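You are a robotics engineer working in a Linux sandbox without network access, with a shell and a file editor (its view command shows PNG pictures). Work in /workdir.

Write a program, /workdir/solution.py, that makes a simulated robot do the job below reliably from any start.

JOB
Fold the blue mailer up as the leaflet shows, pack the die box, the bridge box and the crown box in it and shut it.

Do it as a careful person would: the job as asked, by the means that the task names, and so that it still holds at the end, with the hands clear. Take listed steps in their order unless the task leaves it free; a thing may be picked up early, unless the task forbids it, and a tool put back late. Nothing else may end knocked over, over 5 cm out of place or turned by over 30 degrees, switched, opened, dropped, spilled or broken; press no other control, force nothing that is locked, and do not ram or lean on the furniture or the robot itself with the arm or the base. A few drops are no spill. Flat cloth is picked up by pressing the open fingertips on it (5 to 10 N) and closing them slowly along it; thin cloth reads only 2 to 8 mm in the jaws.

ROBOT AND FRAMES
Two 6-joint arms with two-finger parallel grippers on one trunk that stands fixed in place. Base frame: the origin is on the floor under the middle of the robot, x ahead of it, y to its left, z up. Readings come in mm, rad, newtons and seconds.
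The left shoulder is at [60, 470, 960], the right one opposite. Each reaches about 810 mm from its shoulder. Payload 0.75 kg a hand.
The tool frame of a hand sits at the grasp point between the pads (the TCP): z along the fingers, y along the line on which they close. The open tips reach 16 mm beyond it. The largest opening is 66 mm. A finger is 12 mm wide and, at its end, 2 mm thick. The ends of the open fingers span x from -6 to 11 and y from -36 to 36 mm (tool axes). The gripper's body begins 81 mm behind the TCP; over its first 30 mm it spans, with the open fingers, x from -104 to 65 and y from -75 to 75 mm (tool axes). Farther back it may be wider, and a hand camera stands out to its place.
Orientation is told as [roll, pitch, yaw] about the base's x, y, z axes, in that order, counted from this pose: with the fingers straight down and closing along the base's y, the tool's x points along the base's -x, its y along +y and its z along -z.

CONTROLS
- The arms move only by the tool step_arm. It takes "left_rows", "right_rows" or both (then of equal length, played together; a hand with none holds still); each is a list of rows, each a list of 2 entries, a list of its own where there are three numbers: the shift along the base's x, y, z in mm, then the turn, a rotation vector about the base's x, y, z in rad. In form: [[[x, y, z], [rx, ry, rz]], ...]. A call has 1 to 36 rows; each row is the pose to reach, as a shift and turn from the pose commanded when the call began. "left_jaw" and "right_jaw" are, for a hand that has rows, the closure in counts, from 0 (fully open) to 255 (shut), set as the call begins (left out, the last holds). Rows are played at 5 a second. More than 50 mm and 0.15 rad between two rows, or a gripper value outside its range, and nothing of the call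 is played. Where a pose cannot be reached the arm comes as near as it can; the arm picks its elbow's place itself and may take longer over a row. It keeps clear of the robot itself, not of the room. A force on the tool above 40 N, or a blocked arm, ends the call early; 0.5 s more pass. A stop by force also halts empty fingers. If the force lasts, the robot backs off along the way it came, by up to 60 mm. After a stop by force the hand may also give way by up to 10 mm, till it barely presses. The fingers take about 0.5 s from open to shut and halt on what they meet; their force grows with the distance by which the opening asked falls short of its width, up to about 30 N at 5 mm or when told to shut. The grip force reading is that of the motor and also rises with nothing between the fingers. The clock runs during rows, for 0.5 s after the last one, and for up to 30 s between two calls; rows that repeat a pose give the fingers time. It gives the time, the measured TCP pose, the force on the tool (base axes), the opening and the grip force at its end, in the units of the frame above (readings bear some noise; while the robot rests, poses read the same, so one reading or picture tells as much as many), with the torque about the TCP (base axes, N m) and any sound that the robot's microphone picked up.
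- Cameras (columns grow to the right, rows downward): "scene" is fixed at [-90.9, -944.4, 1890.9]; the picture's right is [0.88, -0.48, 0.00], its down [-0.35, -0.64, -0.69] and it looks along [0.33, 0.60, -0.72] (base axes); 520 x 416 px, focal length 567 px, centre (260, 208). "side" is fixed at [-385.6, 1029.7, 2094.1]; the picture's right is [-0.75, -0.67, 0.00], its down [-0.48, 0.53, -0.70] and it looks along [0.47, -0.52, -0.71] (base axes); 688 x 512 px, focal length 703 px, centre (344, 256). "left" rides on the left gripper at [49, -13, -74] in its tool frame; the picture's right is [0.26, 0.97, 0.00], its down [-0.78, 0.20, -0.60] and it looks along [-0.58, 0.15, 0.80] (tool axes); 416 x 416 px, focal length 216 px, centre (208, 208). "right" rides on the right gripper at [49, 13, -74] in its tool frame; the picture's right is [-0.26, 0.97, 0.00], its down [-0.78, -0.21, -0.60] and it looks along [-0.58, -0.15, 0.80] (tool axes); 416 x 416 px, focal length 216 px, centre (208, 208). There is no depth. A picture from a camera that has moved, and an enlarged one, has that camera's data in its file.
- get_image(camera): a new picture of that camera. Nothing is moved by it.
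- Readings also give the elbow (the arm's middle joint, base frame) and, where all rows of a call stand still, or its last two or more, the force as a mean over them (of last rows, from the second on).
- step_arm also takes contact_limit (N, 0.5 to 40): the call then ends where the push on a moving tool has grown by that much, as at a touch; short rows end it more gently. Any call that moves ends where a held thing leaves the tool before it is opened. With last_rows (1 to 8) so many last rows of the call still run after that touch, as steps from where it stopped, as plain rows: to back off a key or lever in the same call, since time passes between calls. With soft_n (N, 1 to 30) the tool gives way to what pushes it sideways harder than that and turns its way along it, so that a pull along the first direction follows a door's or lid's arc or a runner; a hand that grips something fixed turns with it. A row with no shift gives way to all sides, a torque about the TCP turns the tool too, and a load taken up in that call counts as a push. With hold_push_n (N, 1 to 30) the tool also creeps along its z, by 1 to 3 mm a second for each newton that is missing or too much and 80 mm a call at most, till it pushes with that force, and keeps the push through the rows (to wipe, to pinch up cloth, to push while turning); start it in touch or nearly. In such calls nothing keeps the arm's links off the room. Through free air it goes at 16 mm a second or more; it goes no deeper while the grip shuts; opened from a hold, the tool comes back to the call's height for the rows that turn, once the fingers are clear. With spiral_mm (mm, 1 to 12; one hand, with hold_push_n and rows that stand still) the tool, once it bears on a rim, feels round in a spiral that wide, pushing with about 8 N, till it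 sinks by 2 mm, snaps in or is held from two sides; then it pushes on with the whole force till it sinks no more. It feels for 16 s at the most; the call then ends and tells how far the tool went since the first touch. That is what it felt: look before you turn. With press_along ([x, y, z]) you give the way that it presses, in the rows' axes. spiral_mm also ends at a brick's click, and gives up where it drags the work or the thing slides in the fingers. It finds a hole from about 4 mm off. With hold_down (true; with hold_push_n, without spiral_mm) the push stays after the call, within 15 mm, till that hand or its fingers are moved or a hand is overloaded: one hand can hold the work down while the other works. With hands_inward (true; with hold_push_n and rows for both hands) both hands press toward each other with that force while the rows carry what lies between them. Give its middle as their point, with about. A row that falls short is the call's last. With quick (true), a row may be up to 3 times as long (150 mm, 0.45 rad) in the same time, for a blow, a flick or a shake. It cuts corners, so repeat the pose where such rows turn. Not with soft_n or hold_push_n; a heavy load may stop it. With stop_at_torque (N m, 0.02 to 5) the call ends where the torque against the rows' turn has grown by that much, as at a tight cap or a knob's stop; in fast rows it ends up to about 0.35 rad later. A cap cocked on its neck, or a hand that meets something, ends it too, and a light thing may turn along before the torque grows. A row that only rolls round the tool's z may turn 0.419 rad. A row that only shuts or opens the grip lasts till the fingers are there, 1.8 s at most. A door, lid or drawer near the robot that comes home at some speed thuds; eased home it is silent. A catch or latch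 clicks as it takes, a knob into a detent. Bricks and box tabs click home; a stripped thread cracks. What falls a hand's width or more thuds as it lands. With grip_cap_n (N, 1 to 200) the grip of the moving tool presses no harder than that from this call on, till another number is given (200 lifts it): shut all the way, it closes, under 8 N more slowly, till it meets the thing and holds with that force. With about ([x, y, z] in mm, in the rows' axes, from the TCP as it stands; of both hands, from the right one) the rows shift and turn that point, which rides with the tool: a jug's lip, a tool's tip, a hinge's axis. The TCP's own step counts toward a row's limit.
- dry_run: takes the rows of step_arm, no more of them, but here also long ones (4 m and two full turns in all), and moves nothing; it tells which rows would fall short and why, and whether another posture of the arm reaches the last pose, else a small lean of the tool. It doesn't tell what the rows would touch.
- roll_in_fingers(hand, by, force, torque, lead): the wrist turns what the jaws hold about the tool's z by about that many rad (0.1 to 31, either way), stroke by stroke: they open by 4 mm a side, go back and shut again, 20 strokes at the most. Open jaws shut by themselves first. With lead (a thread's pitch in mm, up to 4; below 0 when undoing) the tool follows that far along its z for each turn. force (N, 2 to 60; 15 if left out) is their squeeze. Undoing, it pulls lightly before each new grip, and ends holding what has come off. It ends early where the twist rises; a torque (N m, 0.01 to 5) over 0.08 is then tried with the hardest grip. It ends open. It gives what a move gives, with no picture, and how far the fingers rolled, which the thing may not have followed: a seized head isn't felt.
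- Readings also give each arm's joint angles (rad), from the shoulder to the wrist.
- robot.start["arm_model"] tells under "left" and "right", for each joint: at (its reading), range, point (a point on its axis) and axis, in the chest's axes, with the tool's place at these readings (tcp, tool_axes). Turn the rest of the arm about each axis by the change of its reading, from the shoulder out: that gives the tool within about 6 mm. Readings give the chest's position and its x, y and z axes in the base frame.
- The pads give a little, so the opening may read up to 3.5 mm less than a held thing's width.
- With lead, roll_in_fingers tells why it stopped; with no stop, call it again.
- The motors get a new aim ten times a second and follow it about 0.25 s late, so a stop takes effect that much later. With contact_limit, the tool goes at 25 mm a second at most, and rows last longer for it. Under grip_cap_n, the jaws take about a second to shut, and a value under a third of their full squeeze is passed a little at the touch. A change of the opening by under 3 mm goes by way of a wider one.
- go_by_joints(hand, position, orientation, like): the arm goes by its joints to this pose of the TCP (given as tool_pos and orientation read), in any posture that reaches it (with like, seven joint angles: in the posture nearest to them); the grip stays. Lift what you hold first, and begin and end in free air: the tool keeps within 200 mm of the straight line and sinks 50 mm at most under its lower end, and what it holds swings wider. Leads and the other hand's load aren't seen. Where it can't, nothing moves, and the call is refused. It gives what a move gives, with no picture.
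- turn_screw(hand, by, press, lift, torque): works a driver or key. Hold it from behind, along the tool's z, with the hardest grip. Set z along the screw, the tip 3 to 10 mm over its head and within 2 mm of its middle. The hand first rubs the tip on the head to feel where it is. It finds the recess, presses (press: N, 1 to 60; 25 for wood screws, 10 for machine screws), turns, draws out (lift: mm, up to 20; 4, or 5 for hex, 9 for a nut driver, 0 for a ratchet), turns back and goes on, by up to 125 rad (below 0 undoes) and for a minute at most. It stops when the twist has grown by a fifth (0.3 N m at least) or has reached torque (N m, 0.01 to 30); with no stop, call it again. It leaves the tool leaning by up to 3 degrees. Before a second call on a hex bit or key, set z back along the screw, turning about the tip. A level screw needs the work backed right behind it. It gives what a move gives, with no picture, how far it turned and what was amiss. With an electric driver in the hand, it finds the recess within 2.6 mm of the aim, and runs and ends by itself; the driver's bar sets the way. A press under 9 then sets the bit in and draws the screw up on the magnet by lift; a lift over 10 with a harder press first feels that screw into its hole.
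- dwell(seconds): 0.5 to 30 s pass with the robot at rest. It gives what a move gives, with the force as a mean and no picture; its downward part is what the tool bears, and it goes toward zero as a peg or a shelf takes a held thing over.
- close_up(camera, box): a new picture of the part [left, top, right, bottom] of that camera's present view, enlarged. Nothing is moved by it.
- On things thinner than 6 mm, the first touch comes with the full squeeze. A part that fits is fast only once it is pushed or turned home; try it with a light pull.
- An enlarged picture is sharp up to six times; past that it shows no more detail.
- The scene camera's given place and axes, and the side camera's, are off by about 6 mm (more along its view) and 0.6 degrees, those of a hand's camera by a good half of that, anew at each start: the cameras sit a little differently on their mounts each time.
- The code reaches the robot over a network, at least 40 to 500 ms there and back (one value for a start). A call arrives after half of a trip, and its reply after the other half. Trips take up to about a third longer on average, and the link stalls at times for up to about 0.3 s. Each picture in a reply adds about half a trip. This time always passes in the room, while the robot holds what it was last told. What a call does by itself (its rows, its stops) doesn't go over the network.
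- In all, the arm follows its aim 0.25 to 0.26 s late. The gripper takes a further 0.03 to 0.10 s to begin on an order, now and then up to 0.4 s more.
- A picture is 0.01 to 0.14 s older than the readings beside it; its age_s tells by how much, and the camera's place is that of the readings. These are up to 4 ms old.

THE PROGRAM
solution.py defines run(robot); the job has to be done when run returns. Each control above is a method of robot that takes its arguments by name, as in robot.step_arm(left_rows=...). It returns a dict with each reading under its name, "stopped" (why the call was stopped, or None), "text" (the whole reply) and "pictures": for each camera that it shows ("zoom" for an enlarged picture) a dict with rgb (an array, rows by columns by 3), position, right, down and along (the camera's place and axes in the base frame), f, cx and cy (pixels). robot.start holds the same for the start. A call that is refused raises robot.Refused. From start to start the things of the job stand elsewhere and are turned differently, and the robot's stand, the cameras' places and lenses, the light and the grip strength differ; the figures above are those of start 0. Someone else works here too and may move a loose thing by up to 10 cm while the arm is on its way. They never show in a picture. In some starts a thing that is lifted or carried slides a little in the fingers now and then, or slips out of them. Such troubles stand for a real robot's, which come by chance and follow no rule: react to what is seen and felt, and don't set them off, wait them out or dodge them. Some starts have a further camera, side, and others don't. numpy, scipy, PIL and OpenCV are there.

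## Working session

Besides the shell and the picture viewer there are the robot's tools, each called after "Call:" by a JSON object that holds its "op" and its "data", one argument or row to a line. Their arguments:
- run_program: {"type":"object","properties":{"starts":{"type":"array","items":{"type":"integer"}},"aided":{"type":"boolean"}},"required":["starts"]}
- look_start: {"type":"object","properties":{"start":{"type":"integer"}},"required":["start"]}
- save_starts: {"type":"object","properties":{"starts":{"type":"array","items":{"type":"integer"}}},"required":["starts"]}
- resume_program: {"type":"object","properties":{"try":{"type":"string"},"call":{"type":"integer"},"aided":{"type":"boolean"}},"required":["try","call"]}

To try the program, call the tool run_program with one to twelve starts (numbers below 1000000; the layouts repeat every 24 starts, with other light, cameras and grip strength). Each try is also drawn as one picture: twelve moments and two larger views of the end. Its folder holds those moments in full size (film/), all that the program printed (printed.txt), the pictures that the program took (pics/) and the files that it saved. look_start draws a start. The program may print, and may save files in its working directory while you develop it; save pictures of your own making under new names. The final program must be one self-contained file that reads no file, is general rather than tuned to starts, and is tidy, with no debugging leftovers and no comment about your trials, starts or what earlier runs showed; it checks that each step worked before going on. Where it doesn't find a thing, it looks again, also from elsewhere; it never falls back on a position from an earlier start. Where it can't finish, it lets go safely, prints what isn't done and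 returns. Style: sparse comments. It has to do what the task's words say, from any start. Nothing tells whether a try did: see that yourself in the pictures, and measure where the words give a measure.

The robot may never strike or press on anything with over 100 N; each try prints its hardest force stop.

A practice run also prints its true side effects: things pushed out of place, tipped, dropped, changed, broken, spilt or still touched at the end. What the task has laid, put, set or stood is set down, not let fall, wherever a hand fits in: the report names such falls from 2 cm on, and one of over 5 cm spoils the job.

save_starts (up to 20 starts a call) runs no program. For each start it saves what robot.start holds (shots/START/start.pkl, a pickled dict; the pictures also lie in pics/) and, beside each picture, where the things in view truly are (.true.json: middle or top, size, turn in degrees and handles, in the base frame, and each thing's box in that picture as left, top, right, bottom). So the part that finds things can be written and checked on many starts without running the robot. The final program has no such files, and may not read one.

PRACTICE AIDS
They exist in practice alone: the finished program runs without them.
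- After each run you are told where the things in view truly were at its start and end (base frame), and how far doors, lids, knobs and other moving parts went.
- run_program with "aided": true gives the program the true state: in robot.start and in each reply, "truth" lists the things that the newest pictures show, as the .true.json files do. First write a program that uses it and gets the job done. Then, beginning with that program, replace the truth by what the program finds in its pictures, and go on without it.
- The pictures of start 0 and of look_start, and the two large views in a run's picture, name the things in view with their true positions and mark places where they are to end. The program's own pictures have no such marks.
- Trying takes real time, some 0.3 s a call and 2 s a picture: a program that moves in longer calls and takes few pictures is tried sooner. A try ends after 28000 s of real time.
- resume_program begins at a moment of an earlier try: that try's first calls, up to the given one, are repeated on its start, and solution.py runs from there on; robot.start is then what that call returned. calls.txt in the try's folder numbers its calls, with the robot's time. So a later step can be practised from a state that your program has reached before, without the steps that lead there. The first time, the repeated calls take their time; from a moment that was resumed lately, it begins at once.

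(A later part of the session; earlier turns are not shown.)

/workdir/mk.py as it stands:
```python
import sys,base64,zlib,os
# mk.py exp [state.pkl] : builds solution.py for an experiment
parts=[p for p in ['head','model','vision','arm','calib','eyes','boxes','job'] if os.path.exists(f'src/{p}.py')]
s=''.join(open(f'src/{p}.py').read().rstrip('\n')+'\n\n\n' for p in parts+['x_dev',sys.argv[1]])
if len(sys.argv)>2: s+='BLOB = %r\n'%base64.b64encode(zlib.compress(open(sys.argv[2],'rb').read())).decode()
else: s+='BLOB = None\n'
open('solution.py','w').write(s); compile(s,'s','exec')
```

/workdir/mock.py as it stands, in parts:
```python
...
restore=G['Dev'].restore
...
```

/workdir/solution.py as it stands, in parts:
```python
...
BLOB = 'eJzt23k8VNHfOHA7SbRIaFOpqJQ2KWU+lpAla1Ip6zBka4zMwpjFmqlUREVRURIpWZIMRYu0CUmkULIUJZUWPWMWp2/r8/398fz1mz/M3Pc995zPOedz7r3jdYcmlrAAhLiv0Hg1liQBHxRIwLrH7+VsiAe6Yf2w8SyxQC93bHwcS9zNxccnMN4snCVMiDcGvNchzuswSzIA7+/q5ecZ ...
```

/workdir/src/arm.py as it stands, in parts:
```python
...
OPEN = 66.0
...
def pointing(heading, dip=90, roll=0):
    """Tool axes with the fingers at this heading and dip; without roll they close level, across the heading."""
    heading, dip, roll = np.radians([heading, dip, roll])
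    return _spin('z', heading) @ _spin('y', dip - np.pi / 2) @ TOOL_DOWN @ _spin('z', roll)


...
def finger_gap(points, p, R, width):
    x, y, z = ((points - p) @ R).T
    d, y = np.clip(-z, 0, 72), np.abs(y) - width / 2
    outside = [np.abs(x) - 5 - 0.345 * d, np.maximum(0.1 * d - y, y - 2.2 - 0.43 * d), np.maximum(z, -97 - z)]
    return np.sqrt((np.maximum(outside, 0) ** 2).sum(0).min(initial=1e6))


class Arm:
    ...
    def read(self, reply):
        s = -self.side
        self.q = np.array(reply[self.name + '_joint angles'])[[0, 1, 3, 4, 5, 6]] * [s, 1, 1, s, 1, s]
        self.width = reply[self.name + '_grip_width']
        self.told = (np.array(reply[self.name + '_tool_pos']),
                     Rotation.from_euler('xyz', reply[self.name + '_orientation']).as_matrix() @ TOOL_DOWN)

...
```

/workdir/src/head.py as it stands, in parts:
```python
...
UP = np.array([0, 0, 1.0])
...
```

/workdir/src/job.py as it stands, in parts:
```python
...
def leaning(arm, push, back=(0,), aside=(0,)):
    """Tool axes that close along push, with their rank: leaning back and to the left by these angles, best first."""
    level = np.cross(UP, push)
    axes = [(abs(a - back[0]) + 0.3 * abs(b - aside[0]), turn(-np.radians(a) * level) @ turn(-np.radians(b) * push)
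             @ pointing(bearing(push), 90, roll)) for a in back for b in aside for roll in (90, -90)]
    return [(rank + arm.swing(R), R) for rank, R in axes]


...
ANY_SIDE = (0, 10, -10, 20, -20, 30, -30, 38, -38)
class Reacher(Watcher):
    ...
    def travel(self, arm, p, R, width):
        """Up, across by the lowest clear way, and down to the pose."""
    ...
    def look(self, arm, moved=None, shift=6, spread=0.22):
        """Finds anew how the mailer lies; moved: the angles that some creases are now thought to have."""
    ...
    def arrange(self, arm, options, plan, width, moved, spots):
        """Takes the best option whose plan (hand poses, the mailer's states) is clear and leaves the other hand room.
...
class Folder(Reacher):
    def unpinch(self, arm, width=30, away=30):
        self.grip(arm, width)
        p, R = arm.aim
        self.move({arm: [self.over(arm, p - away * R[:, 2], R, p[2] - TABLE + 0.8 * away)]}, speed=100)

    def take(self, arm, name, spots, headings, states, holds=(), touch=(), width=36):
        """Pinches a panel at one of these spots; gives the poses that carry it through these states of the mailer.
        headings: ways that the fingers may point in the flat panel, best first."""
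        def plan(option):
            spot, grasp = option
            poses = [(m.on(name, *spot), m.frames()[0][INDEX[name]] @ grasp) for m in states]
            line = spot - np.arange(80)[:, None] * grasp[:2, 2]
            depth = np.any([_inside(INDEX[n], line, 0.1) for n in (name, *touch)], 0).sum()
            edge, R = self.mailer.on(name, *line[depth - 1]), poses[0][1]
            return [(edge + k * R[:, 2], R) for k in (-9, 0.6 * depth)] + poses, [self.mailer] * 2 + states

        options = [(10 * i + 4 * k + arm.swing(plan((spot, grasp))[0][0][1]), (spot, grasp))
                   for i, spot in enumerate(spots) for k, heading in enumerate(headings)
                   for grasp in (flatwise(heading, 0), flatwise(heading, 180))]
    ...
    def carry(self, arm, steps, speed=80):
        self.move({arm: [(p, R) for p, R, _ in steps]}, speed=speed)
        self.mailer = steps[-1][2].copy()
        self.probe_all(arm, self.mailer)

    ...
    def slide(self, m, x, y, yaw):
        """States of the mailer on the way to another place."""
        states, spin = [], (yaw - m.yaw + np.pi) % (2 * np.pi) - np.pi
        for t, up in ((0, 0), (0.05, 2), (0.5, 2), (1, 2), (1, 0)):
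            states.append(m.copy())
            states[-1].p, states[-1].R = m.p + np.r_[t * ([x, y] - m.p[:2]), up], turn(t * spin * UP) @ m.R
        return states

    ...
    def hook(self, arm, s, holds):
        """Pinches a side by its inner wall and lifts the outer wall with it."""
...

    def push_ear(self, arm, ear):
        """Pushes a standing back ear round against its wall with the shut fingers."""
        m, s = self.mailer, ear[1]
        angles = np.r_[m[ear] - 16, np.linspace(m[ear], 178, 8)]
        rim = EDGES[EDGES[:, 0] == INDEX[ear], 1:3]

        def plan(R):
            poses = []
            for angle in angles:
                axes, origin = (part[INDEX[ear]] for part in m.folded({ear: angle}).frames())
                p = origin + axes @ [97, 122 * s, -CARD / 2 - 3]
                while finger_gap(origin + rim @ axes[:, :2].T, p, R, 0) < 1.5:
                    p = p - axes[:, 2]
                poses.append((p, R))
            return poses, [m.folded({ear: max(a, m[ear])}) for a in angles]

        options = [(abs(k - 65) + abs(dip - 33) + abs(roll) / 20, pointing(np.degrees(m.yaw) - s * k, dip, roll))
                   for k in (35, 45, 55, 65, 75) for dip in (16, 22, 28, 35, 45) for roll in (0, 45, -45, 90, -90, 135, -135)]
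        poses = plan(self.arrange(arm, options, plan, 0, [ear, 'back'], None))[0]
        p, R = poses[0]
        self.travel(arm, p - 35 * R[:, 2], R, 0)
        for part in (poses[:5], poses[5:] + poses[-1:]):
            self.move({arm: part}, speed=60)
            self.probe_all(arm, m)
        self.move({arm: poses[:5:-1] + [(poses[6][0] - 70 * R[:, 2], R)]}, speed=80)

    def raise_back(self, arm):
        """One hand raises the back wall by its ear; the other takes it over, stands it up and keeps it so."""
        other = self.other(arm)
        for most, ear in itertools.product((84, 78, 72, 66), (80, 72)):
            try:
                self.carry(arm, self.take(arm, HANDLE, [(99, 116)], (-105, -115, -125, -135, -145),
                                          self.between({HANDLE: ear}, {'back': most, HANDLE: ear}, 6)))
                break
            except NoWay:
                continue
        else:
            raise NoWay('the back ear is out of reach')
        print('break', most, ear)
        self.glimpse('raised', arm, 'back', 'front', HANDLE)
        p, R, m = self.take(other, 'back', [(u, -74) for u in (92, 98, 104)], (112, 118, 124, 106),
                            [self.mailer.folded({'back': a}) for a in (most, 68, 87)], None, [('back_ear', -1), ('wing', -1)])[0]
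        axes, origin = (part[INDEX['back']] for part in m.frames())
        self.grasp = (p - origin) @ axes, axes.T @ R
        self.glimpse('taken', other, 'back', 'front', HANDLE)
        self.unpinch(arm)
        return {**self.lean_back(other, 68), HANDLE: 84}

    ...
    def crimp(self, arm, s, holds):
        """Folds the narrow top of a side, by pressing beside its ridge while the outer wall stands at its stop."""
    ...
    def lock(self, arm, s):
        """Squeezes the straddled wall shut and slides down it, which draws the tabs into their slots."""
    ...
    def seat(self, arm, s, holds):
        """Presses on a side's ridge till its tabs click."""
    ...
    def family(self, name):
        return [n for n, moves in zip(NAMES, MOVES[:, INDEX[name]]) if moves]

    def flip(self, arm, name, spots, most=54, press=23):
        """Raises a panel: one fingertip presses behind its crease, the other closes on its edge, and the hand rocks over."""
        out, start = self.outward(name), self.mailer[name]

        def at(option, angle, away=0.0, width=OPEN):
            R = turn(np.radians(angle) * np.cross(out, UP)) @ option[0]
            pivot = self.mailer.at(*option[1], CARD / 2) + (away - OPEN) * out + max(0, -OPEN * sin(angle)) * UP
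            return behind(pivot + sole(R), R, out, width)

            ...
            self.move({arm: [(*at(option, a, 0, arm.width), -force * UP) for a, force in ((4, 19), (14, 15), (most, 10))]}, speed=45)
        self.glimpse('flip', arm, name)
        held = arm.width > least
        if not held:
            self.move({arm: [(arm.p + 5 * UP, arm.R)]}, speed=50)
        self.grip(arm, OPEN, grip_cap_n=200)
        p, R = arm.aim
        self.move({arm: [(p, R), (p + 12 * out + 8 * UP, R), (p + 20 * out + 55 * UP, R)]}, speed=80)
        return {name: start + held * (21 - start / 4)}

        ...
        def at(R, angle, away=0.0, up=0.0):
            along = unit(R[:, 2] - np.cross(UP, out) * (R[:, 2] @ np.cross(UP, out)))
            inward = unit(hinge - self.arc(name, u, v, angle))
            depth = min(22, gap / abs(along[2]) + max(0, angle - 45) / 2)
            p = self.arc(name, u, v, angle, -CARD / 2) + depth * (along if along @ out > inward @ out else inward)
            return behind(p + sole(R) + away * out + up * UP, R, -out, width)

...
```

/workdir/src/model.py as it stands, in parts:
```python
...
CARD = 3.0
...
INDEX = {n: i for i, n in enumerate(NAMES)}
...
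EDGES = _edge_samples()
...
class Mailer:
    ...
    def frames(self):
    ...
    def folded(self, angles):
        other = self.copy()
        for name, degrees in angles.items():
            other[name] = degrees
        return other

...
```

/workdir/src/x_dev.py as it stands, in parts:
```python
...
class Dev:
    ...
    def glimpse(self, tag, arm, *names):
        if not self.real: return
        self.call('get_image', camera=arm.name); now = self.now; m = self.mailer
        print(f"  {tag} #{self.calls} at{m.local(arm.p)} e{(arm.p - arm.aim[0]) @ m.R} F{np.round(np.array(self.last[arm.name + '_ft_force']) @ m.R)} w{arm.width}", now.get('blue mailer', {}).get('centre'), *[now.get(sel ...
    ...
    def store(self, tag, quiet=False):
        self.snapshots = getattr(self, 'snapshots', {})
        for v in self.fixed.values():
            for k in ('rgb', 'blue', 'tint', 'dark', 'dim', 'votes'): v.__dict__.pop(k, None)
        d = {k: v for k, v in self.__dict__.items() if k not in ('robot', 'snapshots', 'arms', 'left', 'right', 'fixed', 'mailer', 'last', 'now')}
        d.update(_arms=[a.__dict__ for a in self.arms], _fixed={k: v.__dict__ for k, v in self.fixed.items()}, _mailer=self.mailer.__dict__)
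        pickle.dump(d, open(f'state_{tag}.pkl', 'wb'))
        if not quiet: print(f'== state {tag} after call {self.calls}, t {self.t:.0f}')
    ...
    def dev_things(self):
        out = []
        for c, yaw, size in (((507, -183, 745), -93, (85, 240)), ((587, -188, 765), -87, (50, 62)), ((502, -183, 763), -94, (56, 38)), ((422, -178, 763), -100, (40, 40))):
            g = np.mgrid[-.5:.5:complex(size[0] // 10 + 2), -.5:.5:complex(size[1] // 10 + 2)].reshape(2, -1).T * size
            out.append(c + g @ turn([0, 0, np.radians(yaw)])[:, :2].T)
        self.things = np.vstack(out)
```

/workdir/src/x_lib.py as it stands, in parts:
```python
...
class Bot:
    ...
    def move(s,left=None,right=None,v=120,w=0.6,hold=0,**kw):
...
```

View /workdir/runs/099_start22/film.png

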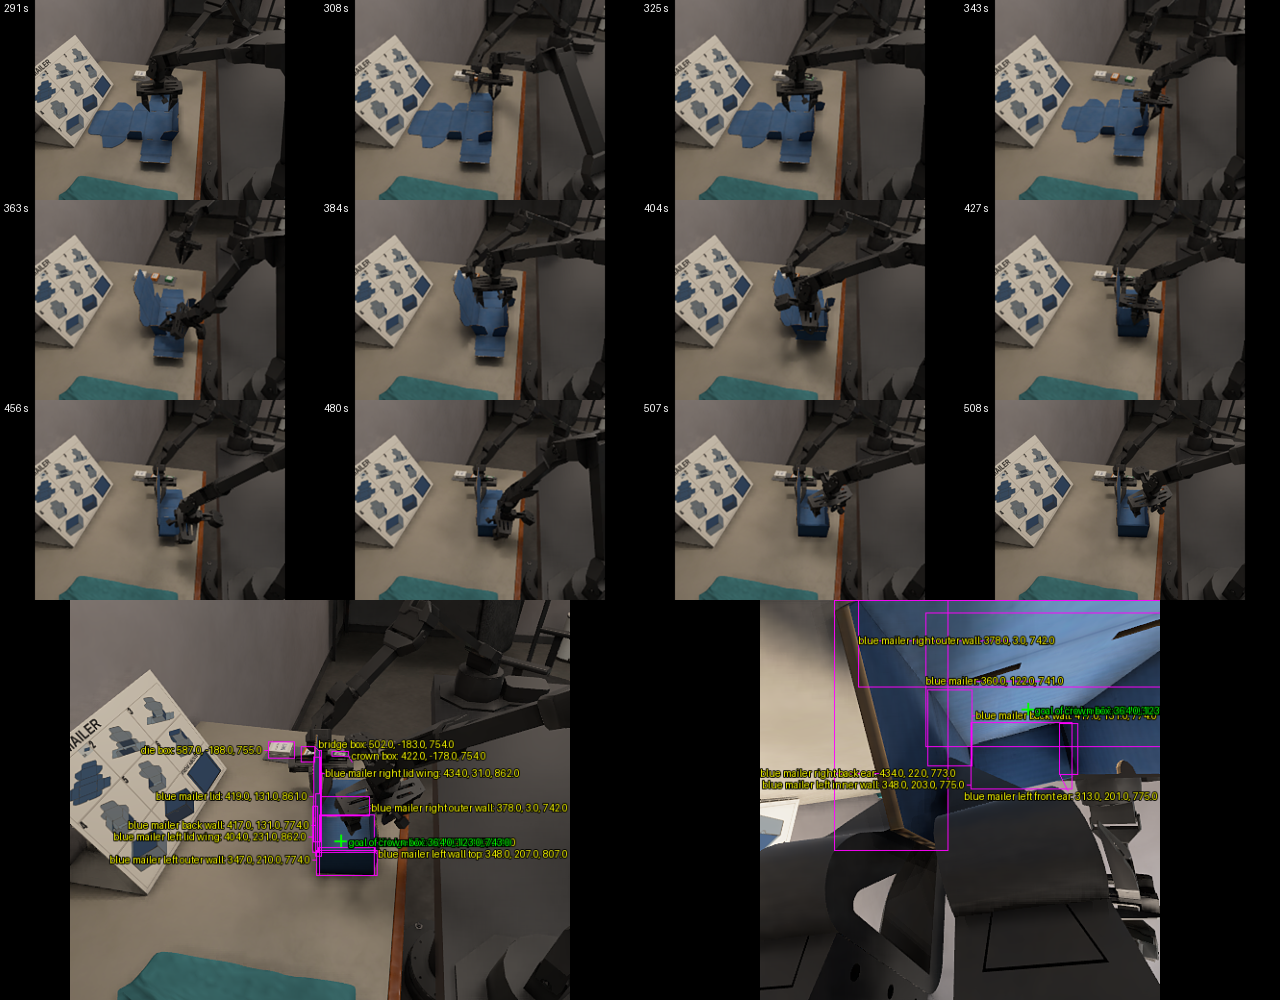

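```bash
cd /workdir
ls runs/099_start22/ runs/099_start22/pics | head -70; cat src/x_dev.py
```

```text
runs/099_start22/:
calls.txt
film
film.png
pics
printed.txt
solution.py
state_149.pkl
state_163.pkl
state_183.pkl
state_195.pkl
state_200.pkl
state_224.pkl
state_251.pkl
state_261.pkl
state_rolled.pkl
v08.pkl
v09.pkl
v10.pkl
v11.pkl
v12.pkl
v13.pkl
v14.pkl
v15.pkl
z08_look.png
z09_look.png
z10_look.png
z11_look.png
z12_look.png
z13_look.png
z14_look.png
z15_look.png

runs/099_start22/pics:
167_left.json
167_left.png
184_zoom.json
184_zoom.png
185_zoom.json
185_zoom.png
186_left.json
186_left.png
199_zoom.json
199_zoom.png
200_zoom.json
200_zoom.png
201_left.json
201_left.png
208_left.json
208_left.png
214_right.json
214_right.png
221_zoom.json
221_zoom.png
222_zoom.json
222_zoom.png
223_left.json
223_left.png
234_zoom.json
234_zoom.png
235_zoom.json
235_zoom.png
236_left.json
236_left.png
239_zoom.json
239_zoom.png
240_zoom.json
240_zoom.png
241_left.json
241_left.png
import pickle
from PIL import Image
np.set_printoptions(precision=1, suppress=True, linewidth=200)
class Dev:
    n = 0
    calls = 0
    def call(self, control, **a):
        r = super().call(control, **a)
        self.calls += 1
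        if 'truth' in r:
            self.now = {t['name']: t for t in r['truth']}
            self.T = {**(self.T if control in ('get_image', 'close_up') else {}), **self.now} if control in ('get_image', 'close_up') else {}
        if 't' in r: self.t = r['t']
        if 'left_tool_pos' in r: self.last = r
        if r.get('stopped') or 'click' in r.get('text', '') or 'thud' in r.get('text', '') or 'sound' in r:
            print('   !!', r.get('stopped'), r.get('sound'), [l for l in r['text'].split('\n') if 'click' in l or 'thud' in l][:2])
        return r
    whys = []; T = {}; now = {}
    @property
    def real(self): return type(self.robot).__name__ != 'Mock'
    def glimpse(self, tag, arm, *names):
        if not self.real: return
        self.call('get_image', camera=arm.name); now = self.now; m = self.mailer
        print(f"  {tag} #{self.calls} at{m.local(arm.p)} e{(arm.p - arm.aim[0]) @ m.R} F{np.round(np.array(self.last[arm.name + '_ft_force']) @ m.R)} w{arm.width}", now.get('blue mailer', {}).get('centre'), *[now.get(self.true_name(n), {}).get('now') for n in names])
    def saw(self, m, views):
        T = self.T; t = T.get('blue mailer'); ab = lambda n: n[:2] if isinstance(n, str) else 'rl'[n[1] > 0] + ''.join(w[0] for w in n[0].split('_'))
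        out = []
        for n in NAMES[1:]:
            k = T.get(self.true_name(n), {}).get('now')
            if abs(m[n] - self.said.get(n, 0)) > 4 or k is not None and abs(k - m[n]) > 3.5:
                out.append(f"{ab(n)}={m[n]:.0f}" + (f"({k:.0f})" if k is not None and abs(k - m[n]) > 2 else '?' if k is None and T else ''))
                self.said = {**self.said, n: m[n]}
        print(f"  saw z{self.n} #{self.calls} t{self.t:.0f} {m.p[:2]} {np.degrees(m.yaw):.1f}", f"e{(m.p - t['centre'])} {np.degrees(m.yaw) - t['yaw'] - 90:.1f}" if t else '', f"{share_found(views):.2f}", *out)
        pickle.dump(dict(tag='look', truth=T, before=self.mailer.__dict__, mailer=m.copy().__dict__, arms=[(a.q, a.offset, a.width) for a in self.arms],
                         views={k: {j: x for j, x in v.__dict__.items() if j not in ('blue', 'tint', 'dark', 'dim', 'votes')} for k, v in enumerate(views)}), open(f'v{self.n:02d}.pkl', 'wb'))
        ims = []
        for v in views:
            im = v.rgb.copy()
            for p in edges_in_view(m, v)[2][::2]: cv2.circle(im, np.round(p - .5).astype(int).tolist(), 1, (255, 255, 0), -1)
            ims.append(cv2.resize(im, (v.width * 416 // v.height, 416)))
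        self.keep(np.hstack(ims), 'look')
    said = {}
    def look(self, *a, **k):
        m = super().look(*a, **k); self.store(str(self.calls), quiet=True); return m
    def hindrance(self, arm, poses, width, touch=(), alone=False, margin=4, mailer=None):
        why = super().hindrance(arm, poses, width, touch, alone, margin, mailer)
        if why == 'the card' and len(poses) == 1 and mailer:
            out = []
            for n in NAMES:
                c = mailer.cloud([k for k in NAMES if k != n]); r = c[c[:, 2] > TABLE + 5]
                out.append((body_gap(c, *poses[0][:2]) - 2, 'body', str(n)))
                if n not in touch: out.append((finger_gap(r, *poses[0][:2], width), 'finger', str(n)))
            why = ' '.join(min(out)[1:])
        return why
    def why(self, why, poses): self.whys = self.whys + [why]
    def chosen(self, arm, poses, stance, gap):
        m = self.mailer; f = lambda v: np.round(v @ m.R, 2).tolist()
        print(f"     {arm.name} z{f(poses[0][1][:, 2])}>{f(poses[-1][1][:, 2])} x{poses[0][1][:, 0] @ m.R} other at{m.local(stance[0])} z{f(stance[1][:, 2])} gap {gap:.0f}")
    def arrange(self, *a):
        self.whys = []
        try: return super().arrange(*a)
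        except Trouble:
            import collections; print('      ', collections.Counter(self.whys)); raise
    probing = True
    def probe(self, tag, arm, name, width):
        if not self.probing: return
        self.call('get_image', camera=arm.name); R = arm.R; m = self.mailer
        y = R[:, 1] * np.sign(R[:, 1] @ -self.outward(name)); now = getattr(self, 'now', {})
        print(f" {tag} tip{m.local(arm.p - width / 2 * y - sole(R))} e{(arm.p - arm.aim[0]) @ m.R} a={now.get(self.true_name(name), {}).get('now')} c{now.get('blue mailer', {}).get('centre')} w{arm.width}")
    def probe_all(self, arm, m):
        if self.probing != 2: return
        v = self.fixed_view('side', m.at(20, 0, 50), 260); self.keep(v.rgb, 'p')
        self.ang(f"  e{(arm.p - arm.aim[0]) @ m.R} w{arm.width}", 2.5)
    def show(self, tag='', *arms):
        print(f'{tag} #{self.calls} t{self.t:.0f}', *[f"{a.name[0]} at{self.mailer.local(a.p)} e{(a.p - a.aim[0]) @ self.mailer.R} F{np.round(np.array(self.last[a.name + '_ft_force']) @ self.mailer.R)} w{a.width}" for a in arms or self.arms])
    def ang(self, tag='', thr=0.9):
        now = getattr(self, 'now', {})
        m = now.get('blue mailer', {})
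        ab = lambda n: ''.join(w[0] for w in n.split()[2:]) + ('' if len(n.split()) > 3 else n.split()[-1][1:])
        print('  ', tag, m.get('centre'), m.get('yaw'), m.get('tilt'), ' '.join(f"{ab(n)}={t['now']:.0f}" for n, t in sorted(now.items()) if 'now' in t and abs(t['now']) > thr))
    def snap(self, tag, centre=None, radius=200, cams=None):
        for name in cams or self.fixed:
            v = self.fixed_view(name, self.mailer.at(20, 0, 50) if centre is None else centre, radius) if name in self.fixed else self.hand_view(getattr(self, name))
            self.keep(v.rgb, f'{tag}_{name}')
            self.ang(tag + ' ' + name)
    def keep(self, rgb, name):
        Image.fromarray(rgb).save(f'z{self.n:02d}_{name}.png'); self.n += 1
    def store(self, tag, quiet=False):
        self.snapshots = getattr(self, 'snapshots', {})
        for v in self.fixed.values():
            for k in ('rgb', 'blue', 'tint', 'dark', 'dim', 'votes'): v.__dict__.pop(k, None)
        d = {k: v for k, v in self.__dict__.items() if k not in ('robot', 'snapshots', 'arms', 'left', 'right', 'fixed', 'mailer', 'last', 'now')}
        d.update(_arms=[a.__dict__ for a in self.arms], _fixed={k: v.__dict__ for k, v in self.fixed.items()}, _mailer=self.mailer.__dict__)
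        pickle.dump(d, open(f'state_{tag}.pkl', 'wb'))
        if not quiet: print(f'== state {tag} after call {self.calls}, t {self.t:.0f}')
    def restore(self, robot, blob):
        import base64, zlib
        d = pickle.loads(zlib.decompress(base64.b64decode(blob)))
        def make(cls, dd):
            o = cls.__new__(cls); o.__dict__.update(dd); return o
        self.left, self.right = self.arms = [make(Arm, a) for a in d.pop('_arms')]
        self.fixed = {k: make(View, v) for k, v in d.pop('_fixed').items()}
        self.mailer = make(Mailer, d.pop('_mailer'))
        self.__dict__.update(d); self.robot = robot; self.last = robot.start
        return self
    TRUE = {'front': 'front wall', 'back': 'back wall', 'lid': 'lid', 'tuck': 'tuck flap', 'front_ear': 'front ear', 'back_ear': 'back ear', 'wing': 'lid wing', 'outer': 'outer wall', 'top': 'wall top', 'inner': 'inner wall'}
    def true_name(self, n):
        return 'blue mailer ' + (self.TRUE[n] if isinstance(n, str) else ('left ' if n[1] > 0 else 'right ') + self.TRUE[n[0]])
    def peek(self, tag, centre=None, radius=220, hands=None, save=True, expect=None, keep=False):
        m = self.mailer.copy() if keep else self.mailer; T = {}; views = {}
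        for name in list(self.fixed) + [a.name for a in (self.arms if hands is None else hands)]:
            views[name] = self.fixed_view(name, m.at(30, 0, 50) if centre is None else centre, radius) if name in self.fixed else self.hand_view(getattr(self, name))
            T.update(self.now)
        self.now = T; before = m.copy()
        for n in NAMES[1:]:
            t = T.get(self.true_name(n))
            if t: m[n] = t['now']
        t = T.get('blue mailer')
        if t:
            if not hasattr(self, 'bias'): self.bias = (m.p - t['centre'], m.yaw - np.radians(t['yaw']))
            m.p, m.R = np.r_[(t['centre'] + self.bias[0])[:2], 741.5], turn([0, 0, np.radians(t['yaw']) + self.bias[1]])
        if save:
            pickle.dump(dict(tag=tag, truth=T, before=before.__dict__, mailer=m.copy().__dict__, arms=[(a.q, a.offset, a.width) for a in self.arms],
                             views={k: {j: x for j, x in v.__dict__.items() if j not in ('blue', 'tint', 'dark', 'dim', 'votes')} for k, v in views.items()}), open(f'v{self.n:02d}_{tag}.pkl', 'wb'))
            H = 416
            self.keep(np.hstack([cv2.resize(v.rgb, (v.width * H // v.height, H)) for v in views.values()]), tag)
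        if not keep: fit(m, list(views.values()), unsure(1.5, 0.7, creases=0.5), reaches=(4, 3, 2, 1.5))
        self.ang(tag); self.T = T
    def dev_things(self):
        out = []
        for c, yaw, size in (((507, -183, 745), -93, (85, 240)), ((587, -188, 765), -87, (50, 62)), ((502, -183, 763), -94, (56, 38)), ((422, -178, 763), -100, (40, 40))):
            g = np.mgrid[-.5:.5:complex(size[0] // 10 + 2), -.5:.5:complex(size[1] // 10 + 2)].reshape(2, -1).T * size
            out.append(c + g @ turn([0, 0, np.radians(yaw)])[:, :2].T)
        self.things = np.vstack(out)
```

```bash
cd /workdir; python - <<'E'
s=open('src/job.py').read()
a=s.index("    def push_ear(self, arm, ear):"); b=s.index("    def raise_back(self, arm):")
new='''    def push_ear(self, arm, ear):
        """Pushes a standing ear round against its wall with the shut fingers."""
        m, s, back = self.mailer, ear[1], ear[0] == 'back_ear'
        angles = np.r_[m[ear] - 18, np.linspace(m[ear], 176, int((176 - m[ear]) / 22) + 1)]
        rim = EDGES[EDGES[:, 0] == INDEX[ear], 1:3]

        def plan(R):
            poses = []
            for angle in angles:
                axes, origin = (part[INDEX[ear]] for part in m.folded({ear: angle}).frames())
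                p = origin + axes @ [97 if back else -101, 122 * s, -CARD / 2 - 3]
                while finger_gap(origin + rim @ axes[:, :2].T, p, R, 0) < 1.5:
                    p = p - axes[:, 2]
                poses.append((p, R))
            return poses, [m.folded({ear: max(a, m[ear])}) for a in angles]

        if back:
            options = [(abs(k - 65) + abs(dip - 33) + abs(roll) / 20, pointing(np.degrees(m.yaw) - s * k, dip, roll))
                       for k in (35, 45, 55, 65, 75) for dip in (16, 22, 28, 35, 45) for roll in (0, 45, -45, 90, -90, 135, -135)]
        else:
            options = leaning(arm, m.R[:, 0], (0, 6, 12, 18), [s * k for k in (15, 25, 5, 35)])
        poses = plan(self.arrange(arm, options, plan, 0, [ear, 'back' if back else 'front'], None))[0]
        p, R = poses[0]
        self.travel(arm, p - 35 * R[:, 2], R, 0)
        self.move({arm: poses}, speed=60, rest=1)
        self.glimpse('pushed', arm, ear, 'front', 'back')
        self.move({arm: poses[:-5:-1] + [(poses[-4][0] - 70 * R[:, 2], R)]}, speed=80)
        return {ear: 90}

    def steady(self, arm, *place):
        """Takes the mailer to this place by the left end of its front wall, and keeps it there."""
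        states = self.slide(self.mailer.folded({'front': 87}), *place)
        self.carry(arm, self.take(arm, 'front', [(-101, 50), (-101, 40)], (-30, -40, -20, -10), states, (), width=26))
        p, R = arm.aim
        self.move({arm: [(p - UP, R, -6 * UP)]})
        return {'front': 87}

'''
open('src/job.py','w').write(s[:a]+new+s[b:])
E
cat > src/e43.py <<'E'
class X(Dev, Job): pass
def run(robot):
    b = X.__new__(X).restore(robot, BLOB); L, R = b.arms; o, t, i = [(k, -1) for k in ('outer', 'top', 'inner')]
    b.T = {}; b.dev_things(); b.probing = 1
    b.unpinch(R); b.look(L, {'back': 84})
    b.look(R, b.steady(L, 368, 120, .1))
    b.look(R, b.push_ear(R, ('back_ear', -1)))
    b.look(R, b.push_ear(R, ('front_ear', -1)))
    if b.real and min(b.mailer['back_ear', -1], b.mailer['front_ear', -1]) < 75: return
    for k in range(3):
        if b.mailer[i] < 29: b.look(R, b.flip(R, i, [(0, -223.2)]))
    b.look(R, b.hook(R, -1, None))
    b.look(R, b.crimp(R, -1, None))
    b.roll(R, -1, None); b.store('rolled')
    b.look(R, b.lock(R, -1))
    if b.mailer[t] + b.mailer[i] > 165: b.look(R, b.seat(R, -1, None))
E
python mk.py e43 runs/099_start22/state_261.pkl; python mock.py 2>&1 | tail -40
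```

```text
  look t 4
  look t 20
     right z[0.37, 0.8, -0.47]>[0.37, 0.8, -0.47] x[-0.2 -0.4 -0.9] other at[-58.8  50.   43.4] z[0.05, -0.34, -0.94] gap 91
   MOCK call 279 hands 20 apart
  look t 42
     right z[0.0, 0.57, -0.82]>[0.0, 0.57, -0.82] x[-0.   0.8  0.6] other at[-58.8  50.   43.4] z[0.05, -0.34, -0.94] gap 53
  look t 68
       Counter({'the joints': 16, "body ('front_ear', -1)": 1, 'the platform': 1})
Traceback (most recent call last):
  File "/workdir/mock.py", line 80, in <module>
    G['run'](robot)
    ~~~~~~~~^^^^^^^
  File "solution.py", line 1661, in run
    if b.mailer[i] < 29: b.look(R, b.flip(R, i, [(0, -223.2)]))
                                   ~~~~~~^^^^^^^^^^^^^^^^^^^^^
  File "solution.py", line 1402, in flip
    option = self.arrange(arm, options, plan, OPEN, self.family(name), ())
  File "solution.py", line 1575, in arrange
    try: return super().arrange(*a)
                ~~~~~~~~~~~~~~~^^^^
  File "solution.py", line 1118, in arrange
    raise NoWay(f'the hands cannot get at the {moved[0]}')
sol.NoWay: the hands cannot get at the ('inner', -1)
```

```bash
cd /workdir; python - <<'E'
s=open('src/job.py').read()
s=s.replace("def flip(self, arm, name, spots, most=54, press=23):","def flip(self, arm, name, spots, holds=(), press=23):")
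s=s.replace('''        def plan(option):
            return ([at(option, -5, 7), at(option, most / 2), at(option, most)],
                    [self.mailer.folded({name: start + a}) for a in (0, most / 2, most)])

        options = [(rank + 2 * k, (R, spot)) for rank, R in leaning(arm, -out, (2.4,), ANY_SIDE) for k, spot in enumerate(spots)]
        option = self.arrange(arm, options, plan, OPEN, self.family(name), ())
''','''        def plan(option):
            return ([at(option, -5, 7), at(option, option[2] / 2), at(option, option[2])],
                    [self.mailer.folded({name: start + t * option[2]}) for t in (0, 0.5, 1)])

        options = [(rank + 2 * k + 54 - most, (R, spot, most)) for rank, R in leaning(arm, -out, (2.4,), ANY_SIDE)
                   for k, spot in enumerate(spots) for most in (54, 46, 39, 33, 28)]
        option = self.arrange(arm, options, plan, OPEN, self.family(name), holds)
        most = option[2]
        print('rock', most)
''')
s=s.replace("return {name: start + held * (21 - start / 4)}","return {name: max(start, held * (0.55 * (most - 16) + 0.75 * start))}")
open('src/job.py','w').write(s)
E
sed -i 's/\[(0, -223.2)\]))/[(0, -223.2)], None))/' src/e43.py; python mk.py e43 runs/099_start22/state_261.pkl; python mock.py 2>&1 | tail -40
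```

```text
  look t 4
  look t 20
     right z[0.37, 0.8, -0.47]>[0.37, 0.8, -0.47] x[-0.2 -0.4 -0.9] other at[-58.8  50.   43.4] z[0.05, -0.34, -0.94] gap 91
   MOCK call 279 hands 20 apart
  look t 42
     right z[0.0, 0.57, -0.82]>[0.0, 0.57, -0.82] x[-0.   0.8  0.6] other at[-58.8  50.   43.4] z[0.05, -0.34, -0.94] gap 53
  look t 68
     right z[0.17, 0.13, -0.98]>[0.17, -0.43, -0.89] x[ 1.  -0.   0.2] other at[-58.8  50.   43.4] z[0.05, -0.34, -0.94] gap 54
rock 28
  look t 90
     right z[0.17, 0.13, -0.98]>[0.17, -0.43, -0.89] x[ 1.  -0.   0.2] other at[-58.8  45.   43.4] z[0.05, -0.34, -0.94] gap 49
rock 28
  look t 113
     right z[0.17, 0.13, -0.98]>[0.17, -0.43, -0.89] x[ 1.  -0.   0.2] other at[-58.8  40.   43.4] z[0.05, -0.34, -0.94] gap 44
rock 28
  look t 133
       Counter({'the joints': 18})
       Counter({'the joints': 18})
       Counter({'the joints': 18})
Traceback (most recent call last):
  File "/workdir/mock.py", line 80, in <module>
    G['run'](robot)
    ~~~~~~~~^^^^^^^
  File "solution.py", line 1665, in run
    b.look(R, b.hook(R, -1, None))
              ~~~~~~^^^^^^^^^^^^^
  File "solution.py", line 1212, in hook
    raise NoWay('the side wall is out of reach')
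sol.NoWay: the side wall is out of reach
```

```bash
cd /workdir; sed -n 1,75p src/model.py
```

```text
# ---------------------------------------------------------------- the mailer
# Mailer axes: u toward the lid, v to the left, w up from the card's middle plane.
TABLE = 740.0
CARD = 3.0
HALF_U, HALF_V, WALL = 56.5, 88.25, 65.0


def _mirror(half):
    return half + [(u, -v) for u, v in reversed(half)]


def _arc(u, v, r, a0, a1, n):
    return [(u + r * np.cos(a), v + r * np.sin(a)) for a in np.radians(np.linspace(a0, a1, n))]


def _panels():
    """name: (parent, a point on the crease, direction away from it, outline)"""
    ear = [(59.9, 85), (59.9, 133.7), (63.5, 137.3), (103.3, 137.3), (117.2, 113.1), (119.7, 85)]
    wing = [(125.0, 76.7), (126.5, 86.6), (129.9, 96.5), (135.8, 105.8), (144.8, 114.5), (156.4, 124),
            (169.7, 133.4), (204.5, 133.4), (225.0, 76.7)]
    out = {
        'base': (None, (0, 0), (1, 0), _mirror([(-HALF_U, HALF_V), (HALF_U, HALF_V)])),
        'front': ('base', (-HALF_U, 0), (-1, 0), _mirror([(-121.5, 86), (-HALF_U, 86)])),
        'back': ('base', (HALF_U, 0), (1, 0), _mirror([(HALF_U, 86), (121.5, 86)])),
        'lid': ('back', (121.5, 0), (1, 0), _mirror([(121.5, 78), (231.3, 78)])),
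        'tuck': ('lid', (231.3, 0), (1, 0), _mirror([(231.3, 72.7)] + _arc(268.5, 50.7, 22, 90, 0, 5))),
    }
    for s in (1, -1):
        def side(points, su=1):
            return [(su * u, s * v) for u, v in points]
        out['front_ear', s] = ('front', (0, 85 * s), (0, s), side(ear, -1))
        out['back_ear', s] = ('back', (0, 85 * s), (0, s), side(ear))
        out['wing', s] = ('lid', (0, 76.7 * s), (0, s), side(wing))
        out['outer', s] = ('base', (0, HALF_V * s), (0, s),
                           side([(-58, HALF_V), (-58, 153.25), (58, 153.25), (58, HALF_V)]))
        out['top', s] = (('outer', s), (0, 153.25 * s), (0, s),
                         side([(-53.8, 153.25), (-53.8, 160.25), (53.8, 160.25), (53.8, 153.25)]))
        out['inner', s] = (('top', s), (0, 160.25 * s), (0, s),
                           side([(-53.8, 160.25), (-50.8, 223.2), (50.8, 223.2), (53.8, 160.25)]))
    return out


PANELS = _panels()
NAMES = list(PANELS)
INDEX = {n: i for i, n in enumerate(NAMES)}
PARENT = [INDEX.get(PANELS[n][0], -1) for n in NAMES]
PIVOT = np.array([[*PANELS[n][1], 0] for n in NAMES], float)
AXIS = np.cross([[*PANELS[n][2], 0] for n in NAMES], [0, 0, 1.0])
OUTLINE = [np.array(PANELS[n][3], float) for n in NAMES]
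MOVES = np.eye(len(NAMES), dtype=bool)
for _i in range(1, len(NAMES)):
    MOVES[_i] |= MOVES[PARENT[_i]]


def _inside(i, uv, margin=0.0):
    """Which of these points of the flat blank lie in panel i, grown by margin."""
    a = OUTLINE[i]
    e = np.roll(a, -1, 0) - a
    n = np.column_stack([e[:, 1], -e[:, 0]]) / np.linalg.norm(e, axis=1)[:, None]
    n *= np.sign(((a - a.mean(0)) * n).sum(1))[:, None]
    return (uv @ n.T - (a * n).sum(1) < margin).all(-1)


def _edge_samples(step=4.0):
    """Rows of panel, u, v, outward normal, and the crease that the edge lies on (0 for a cut edge)."""
    rows = []

    def add(i, a, b, centre, sign=1):
        a, b = np.asarray(a, float), np.asarray(b, float)
        length = np.linalg.norm(b - a)
        n = np.array([b[1] - a[1], a[0] - b[0]]) / length
        n *= sign * np.sign(n @ (a - centre))
        count = max(1, int(length / step))
        for t in (np.arange(count) + 0.5) / count:
            p = a + t * (b - a)
```

```bash
cd /workdir; sed -n '/^class Mailer/,$p' src/model.py; sed -n '/^class Body/,$p' src/arm.py
```

```text
class Mailer:
    """The mailer's pose and the angles of its creases."""

    def __init__(self, x, y, yaw):
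        self.p = np.array([x, y, TABLE + CARD / 2])
        self.R = turn([0, 0, yaw])
        self.angle = np.zeros(len(NAMES))

    def copy(self):
        return copy.deepcopy(self)

    def __getitem__(self, name):
        return np.degrees(self.angle[INDEX[name]])

    def __setitem__(self, name, degrees):
        self.angle[INDEX[name]] = np.radians(degrees)

    @property
    def yaw(self):
        return np.arctan2(self.R[1, 0], self.R[0, 0])

    def at(self, u, v, w):
        return self.p + self.R @ [u, v, w]

    def local(self, point):
        return (point - self.p) @ self.R

    def frames(self):
        Rs, ps = [self.R], [self.p]
        folds = Rotation.from_rotvec(AXIS * self.angle[:, None]).as_matrix()
        for i in range(1, len(NAMES)):
            R = Rs[PARENT[i]] @ folds[i]
            ps.append(ps[PARENT[i]] + (Rs[PARENT[i]] - R) @ PIVOT[i])
            Rs.append(R)
        return np.array(Rs), np.array(ps)

    def on(self, name, u, v, w=0.0):
        """Where a point of the flat blank now is."""
        Rs, ps = self.frames()
        return ps[INDEX[name]] + Rs[INDEX[name]] @ [u, v, w]

    def folded(self, angles):
        other = self.copy()
        for name, degrees in angles.items():
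            other[name] = degrees
        return other

    def tipped(self, name, degrees):
        """Folded at this panel's crease, with the panel staying where it is."""
        other = self.folded({name: degrees})
        (R0, p0), (R1, p1) = ([part[INDEX[name]] for part in m.frames()] for m in (self, other))
        other.R, other.p = R0 @ R1.T @ self.R, p0 + R0 @ R1.T @ (self.p - p1)
        return other

    def cloud(self, without=()):
        """Points all over the card."""
        return np.vstack([p + uv[:0 if name in without else None] @ R[:, :2].T
                          for name, uv, R, p in zip(NAMES, SURFACE, *self.frames())])
class Body:
    """Both arms, moved along fingertip poses (place, axes) or (place, axes, force to exert)."""

    def __init__(self, robot):
        self.robot = robot
        self.left, self.right = self.arms = [Arm(name, robot.start) for name in ('left', 'right')]

    def call(self, control, **arguments):
        reply = getattr(self.robot, control)(**arguments)
        if 'left_tool_pos' in reply:
            for arm in self.arms:
                arm.read(reply)
        return reply

    def jump(self, arm, p, R):
        """Goes by the joints, in free air; afterwards the commanded pose is known for sure."""
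        q = arm.joints(p, R)
        p, R = arm.tool(q)
        s = -arm.side
        self.call('go_by_joints', hand=arm.name, position=p.tolist(), like=np.insert(q * [s, 1, 1, s, 1, s], 2, 0).tolist(),
                  orientation=Rotation.from_matrix(R @ TOOL_DOWN).as_euler('xyz').tolist())
        arm.restart((p, R))

    def move(self, paths, speed=140, jaws=None, rest=0, **options):
        """paths: for each arm a list of poses; the arms go through theirs in step. jaws: openings in mm."""
        plans = {arm: [] for arm in paths}
        for k in range(max(map(len, paths.values()))):
            legs, rows = {}, 1
            for arm, path in paths.items():
                p, R, *force = path[min(k, len(path) - 1)]
                q0, f0 = plans[arm][-1] if plans[arm] else (arm.goal, arm.force)
                q = arm.joints(np.asarray(p, float), R)
                if np.linalg.norm(arm.pose(q)[0] - p) > 3:
                    raise Trouble(f'the {arm.name} arm cannot reach {np.round(p)}')
                legs[arm] = q0, q, f0, np.array(force[0] if force else np.zeros(3), float)
                probes = [arm.between(q0, q, t) for t in np.linspace(0, 1, 5)]
                swing = 4 * max(np.linalg.norm(rotvec(b[1] @ a[1].T)) for a, b in zip(probes, probes[1:]))
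                rows = max(rows, swing / min(0.115, speed / 700), np.linalg.norm(p - probes[0][0]) / (speed / 5),
                           np.linalg.norm(legs[arm][3] - f0) / 4)
            rows = int(np.ceil(rows))
            for arm, (q0, q, f0, f) in legs.items():
                plans[arm] += [(arm.joints(*arm.between(q0, q, t)), f0 + t * (f - f0)) for t in np.arange(1, rows + 1) / rows]
        poses = {arm: [arm.command(*step) for step in plan + plan[-1:] * rest] for arm, plan in plans.items()}
        options.update({arm.name + '_jaw': counts(width) for arm, width in (jaws or {}).items()})
        self.play(poses, options)

    def play(self, poses, options):
        def gap(a, b):
            return max(np.linalg.norm(a[0] - b[0]) / 48, np.linalg.norm(rotvec(a[1] @ b[1].T)) / 0.145)

        while any(poses.values()):
            rows, last = {arm: [] for arm in poses}, {arm: arm.sent for arm in poses}
            for _ in range(36):
                if not any(poses.values()) or any(r and np.linalg.norm(r[-1][1]) > 2.8 for r in rows.values()):
                    break
                share = 1 / np.ceil(max(gap(poses[arm][0], last[arm]) for arm in poses) + 1e-9)
                for arm in poses:
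                    (p0, R0), (p, R) = last[arm], poses[arm].pop(0) if share == 1 else poses[arm][0]
                    p, R = last[arm] = p0 + share * (p - p0), turn(share * rotvec(R @ R0.T)) @ R0
                    rows[arm].append([(p - arm.sent[0]).tolist(), rotvec(R @ arm.sent[1].T).tolist()])
            reply = self.call('step_arm', **{arm.name + '_rows': rows[arm] for arm in rows}, **options)
            short = [key for key in reply if 'out of reach' in key or 'short' in key]
            for arm in poses:
                arm.sent = last[arm]
            if reply['stopped'] or short:
                for arm in poses:
                    arm.restart(arm.told)
                raise Trouble(f"a move was cut short: {reply['stopped'] or short[0]}")

    def settle(self, *arms, within=1.2):
        """Works off what the joints still lack of their goals."""
        for _ in range(3):
            poses = {}
            for arm in arms:
                if np.linalg.norm(arm.p - arm.aim[0]) > within:
                    lack = arm.goal - arm.q
                    off = np.abs(lack) > 0.0012
                    onward = np.sign(lack) * arm.way > 0.5
                    arm.trim += np.clip(lack, -0.03, 0.03) * (off & onward)
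                    arm.way = np.where(off, np.sign(lack), arm.way)
                    poses[arm] = [arm.command(arm.goal, arm.force)]
            if not poses:
                break
            self.play(poses, {})

    def grip(self, arm, width, **options):
        self.move({arm: [(*arm.aim, arm.force)]}, jaws={arm: width}, rest=1, **options)
```

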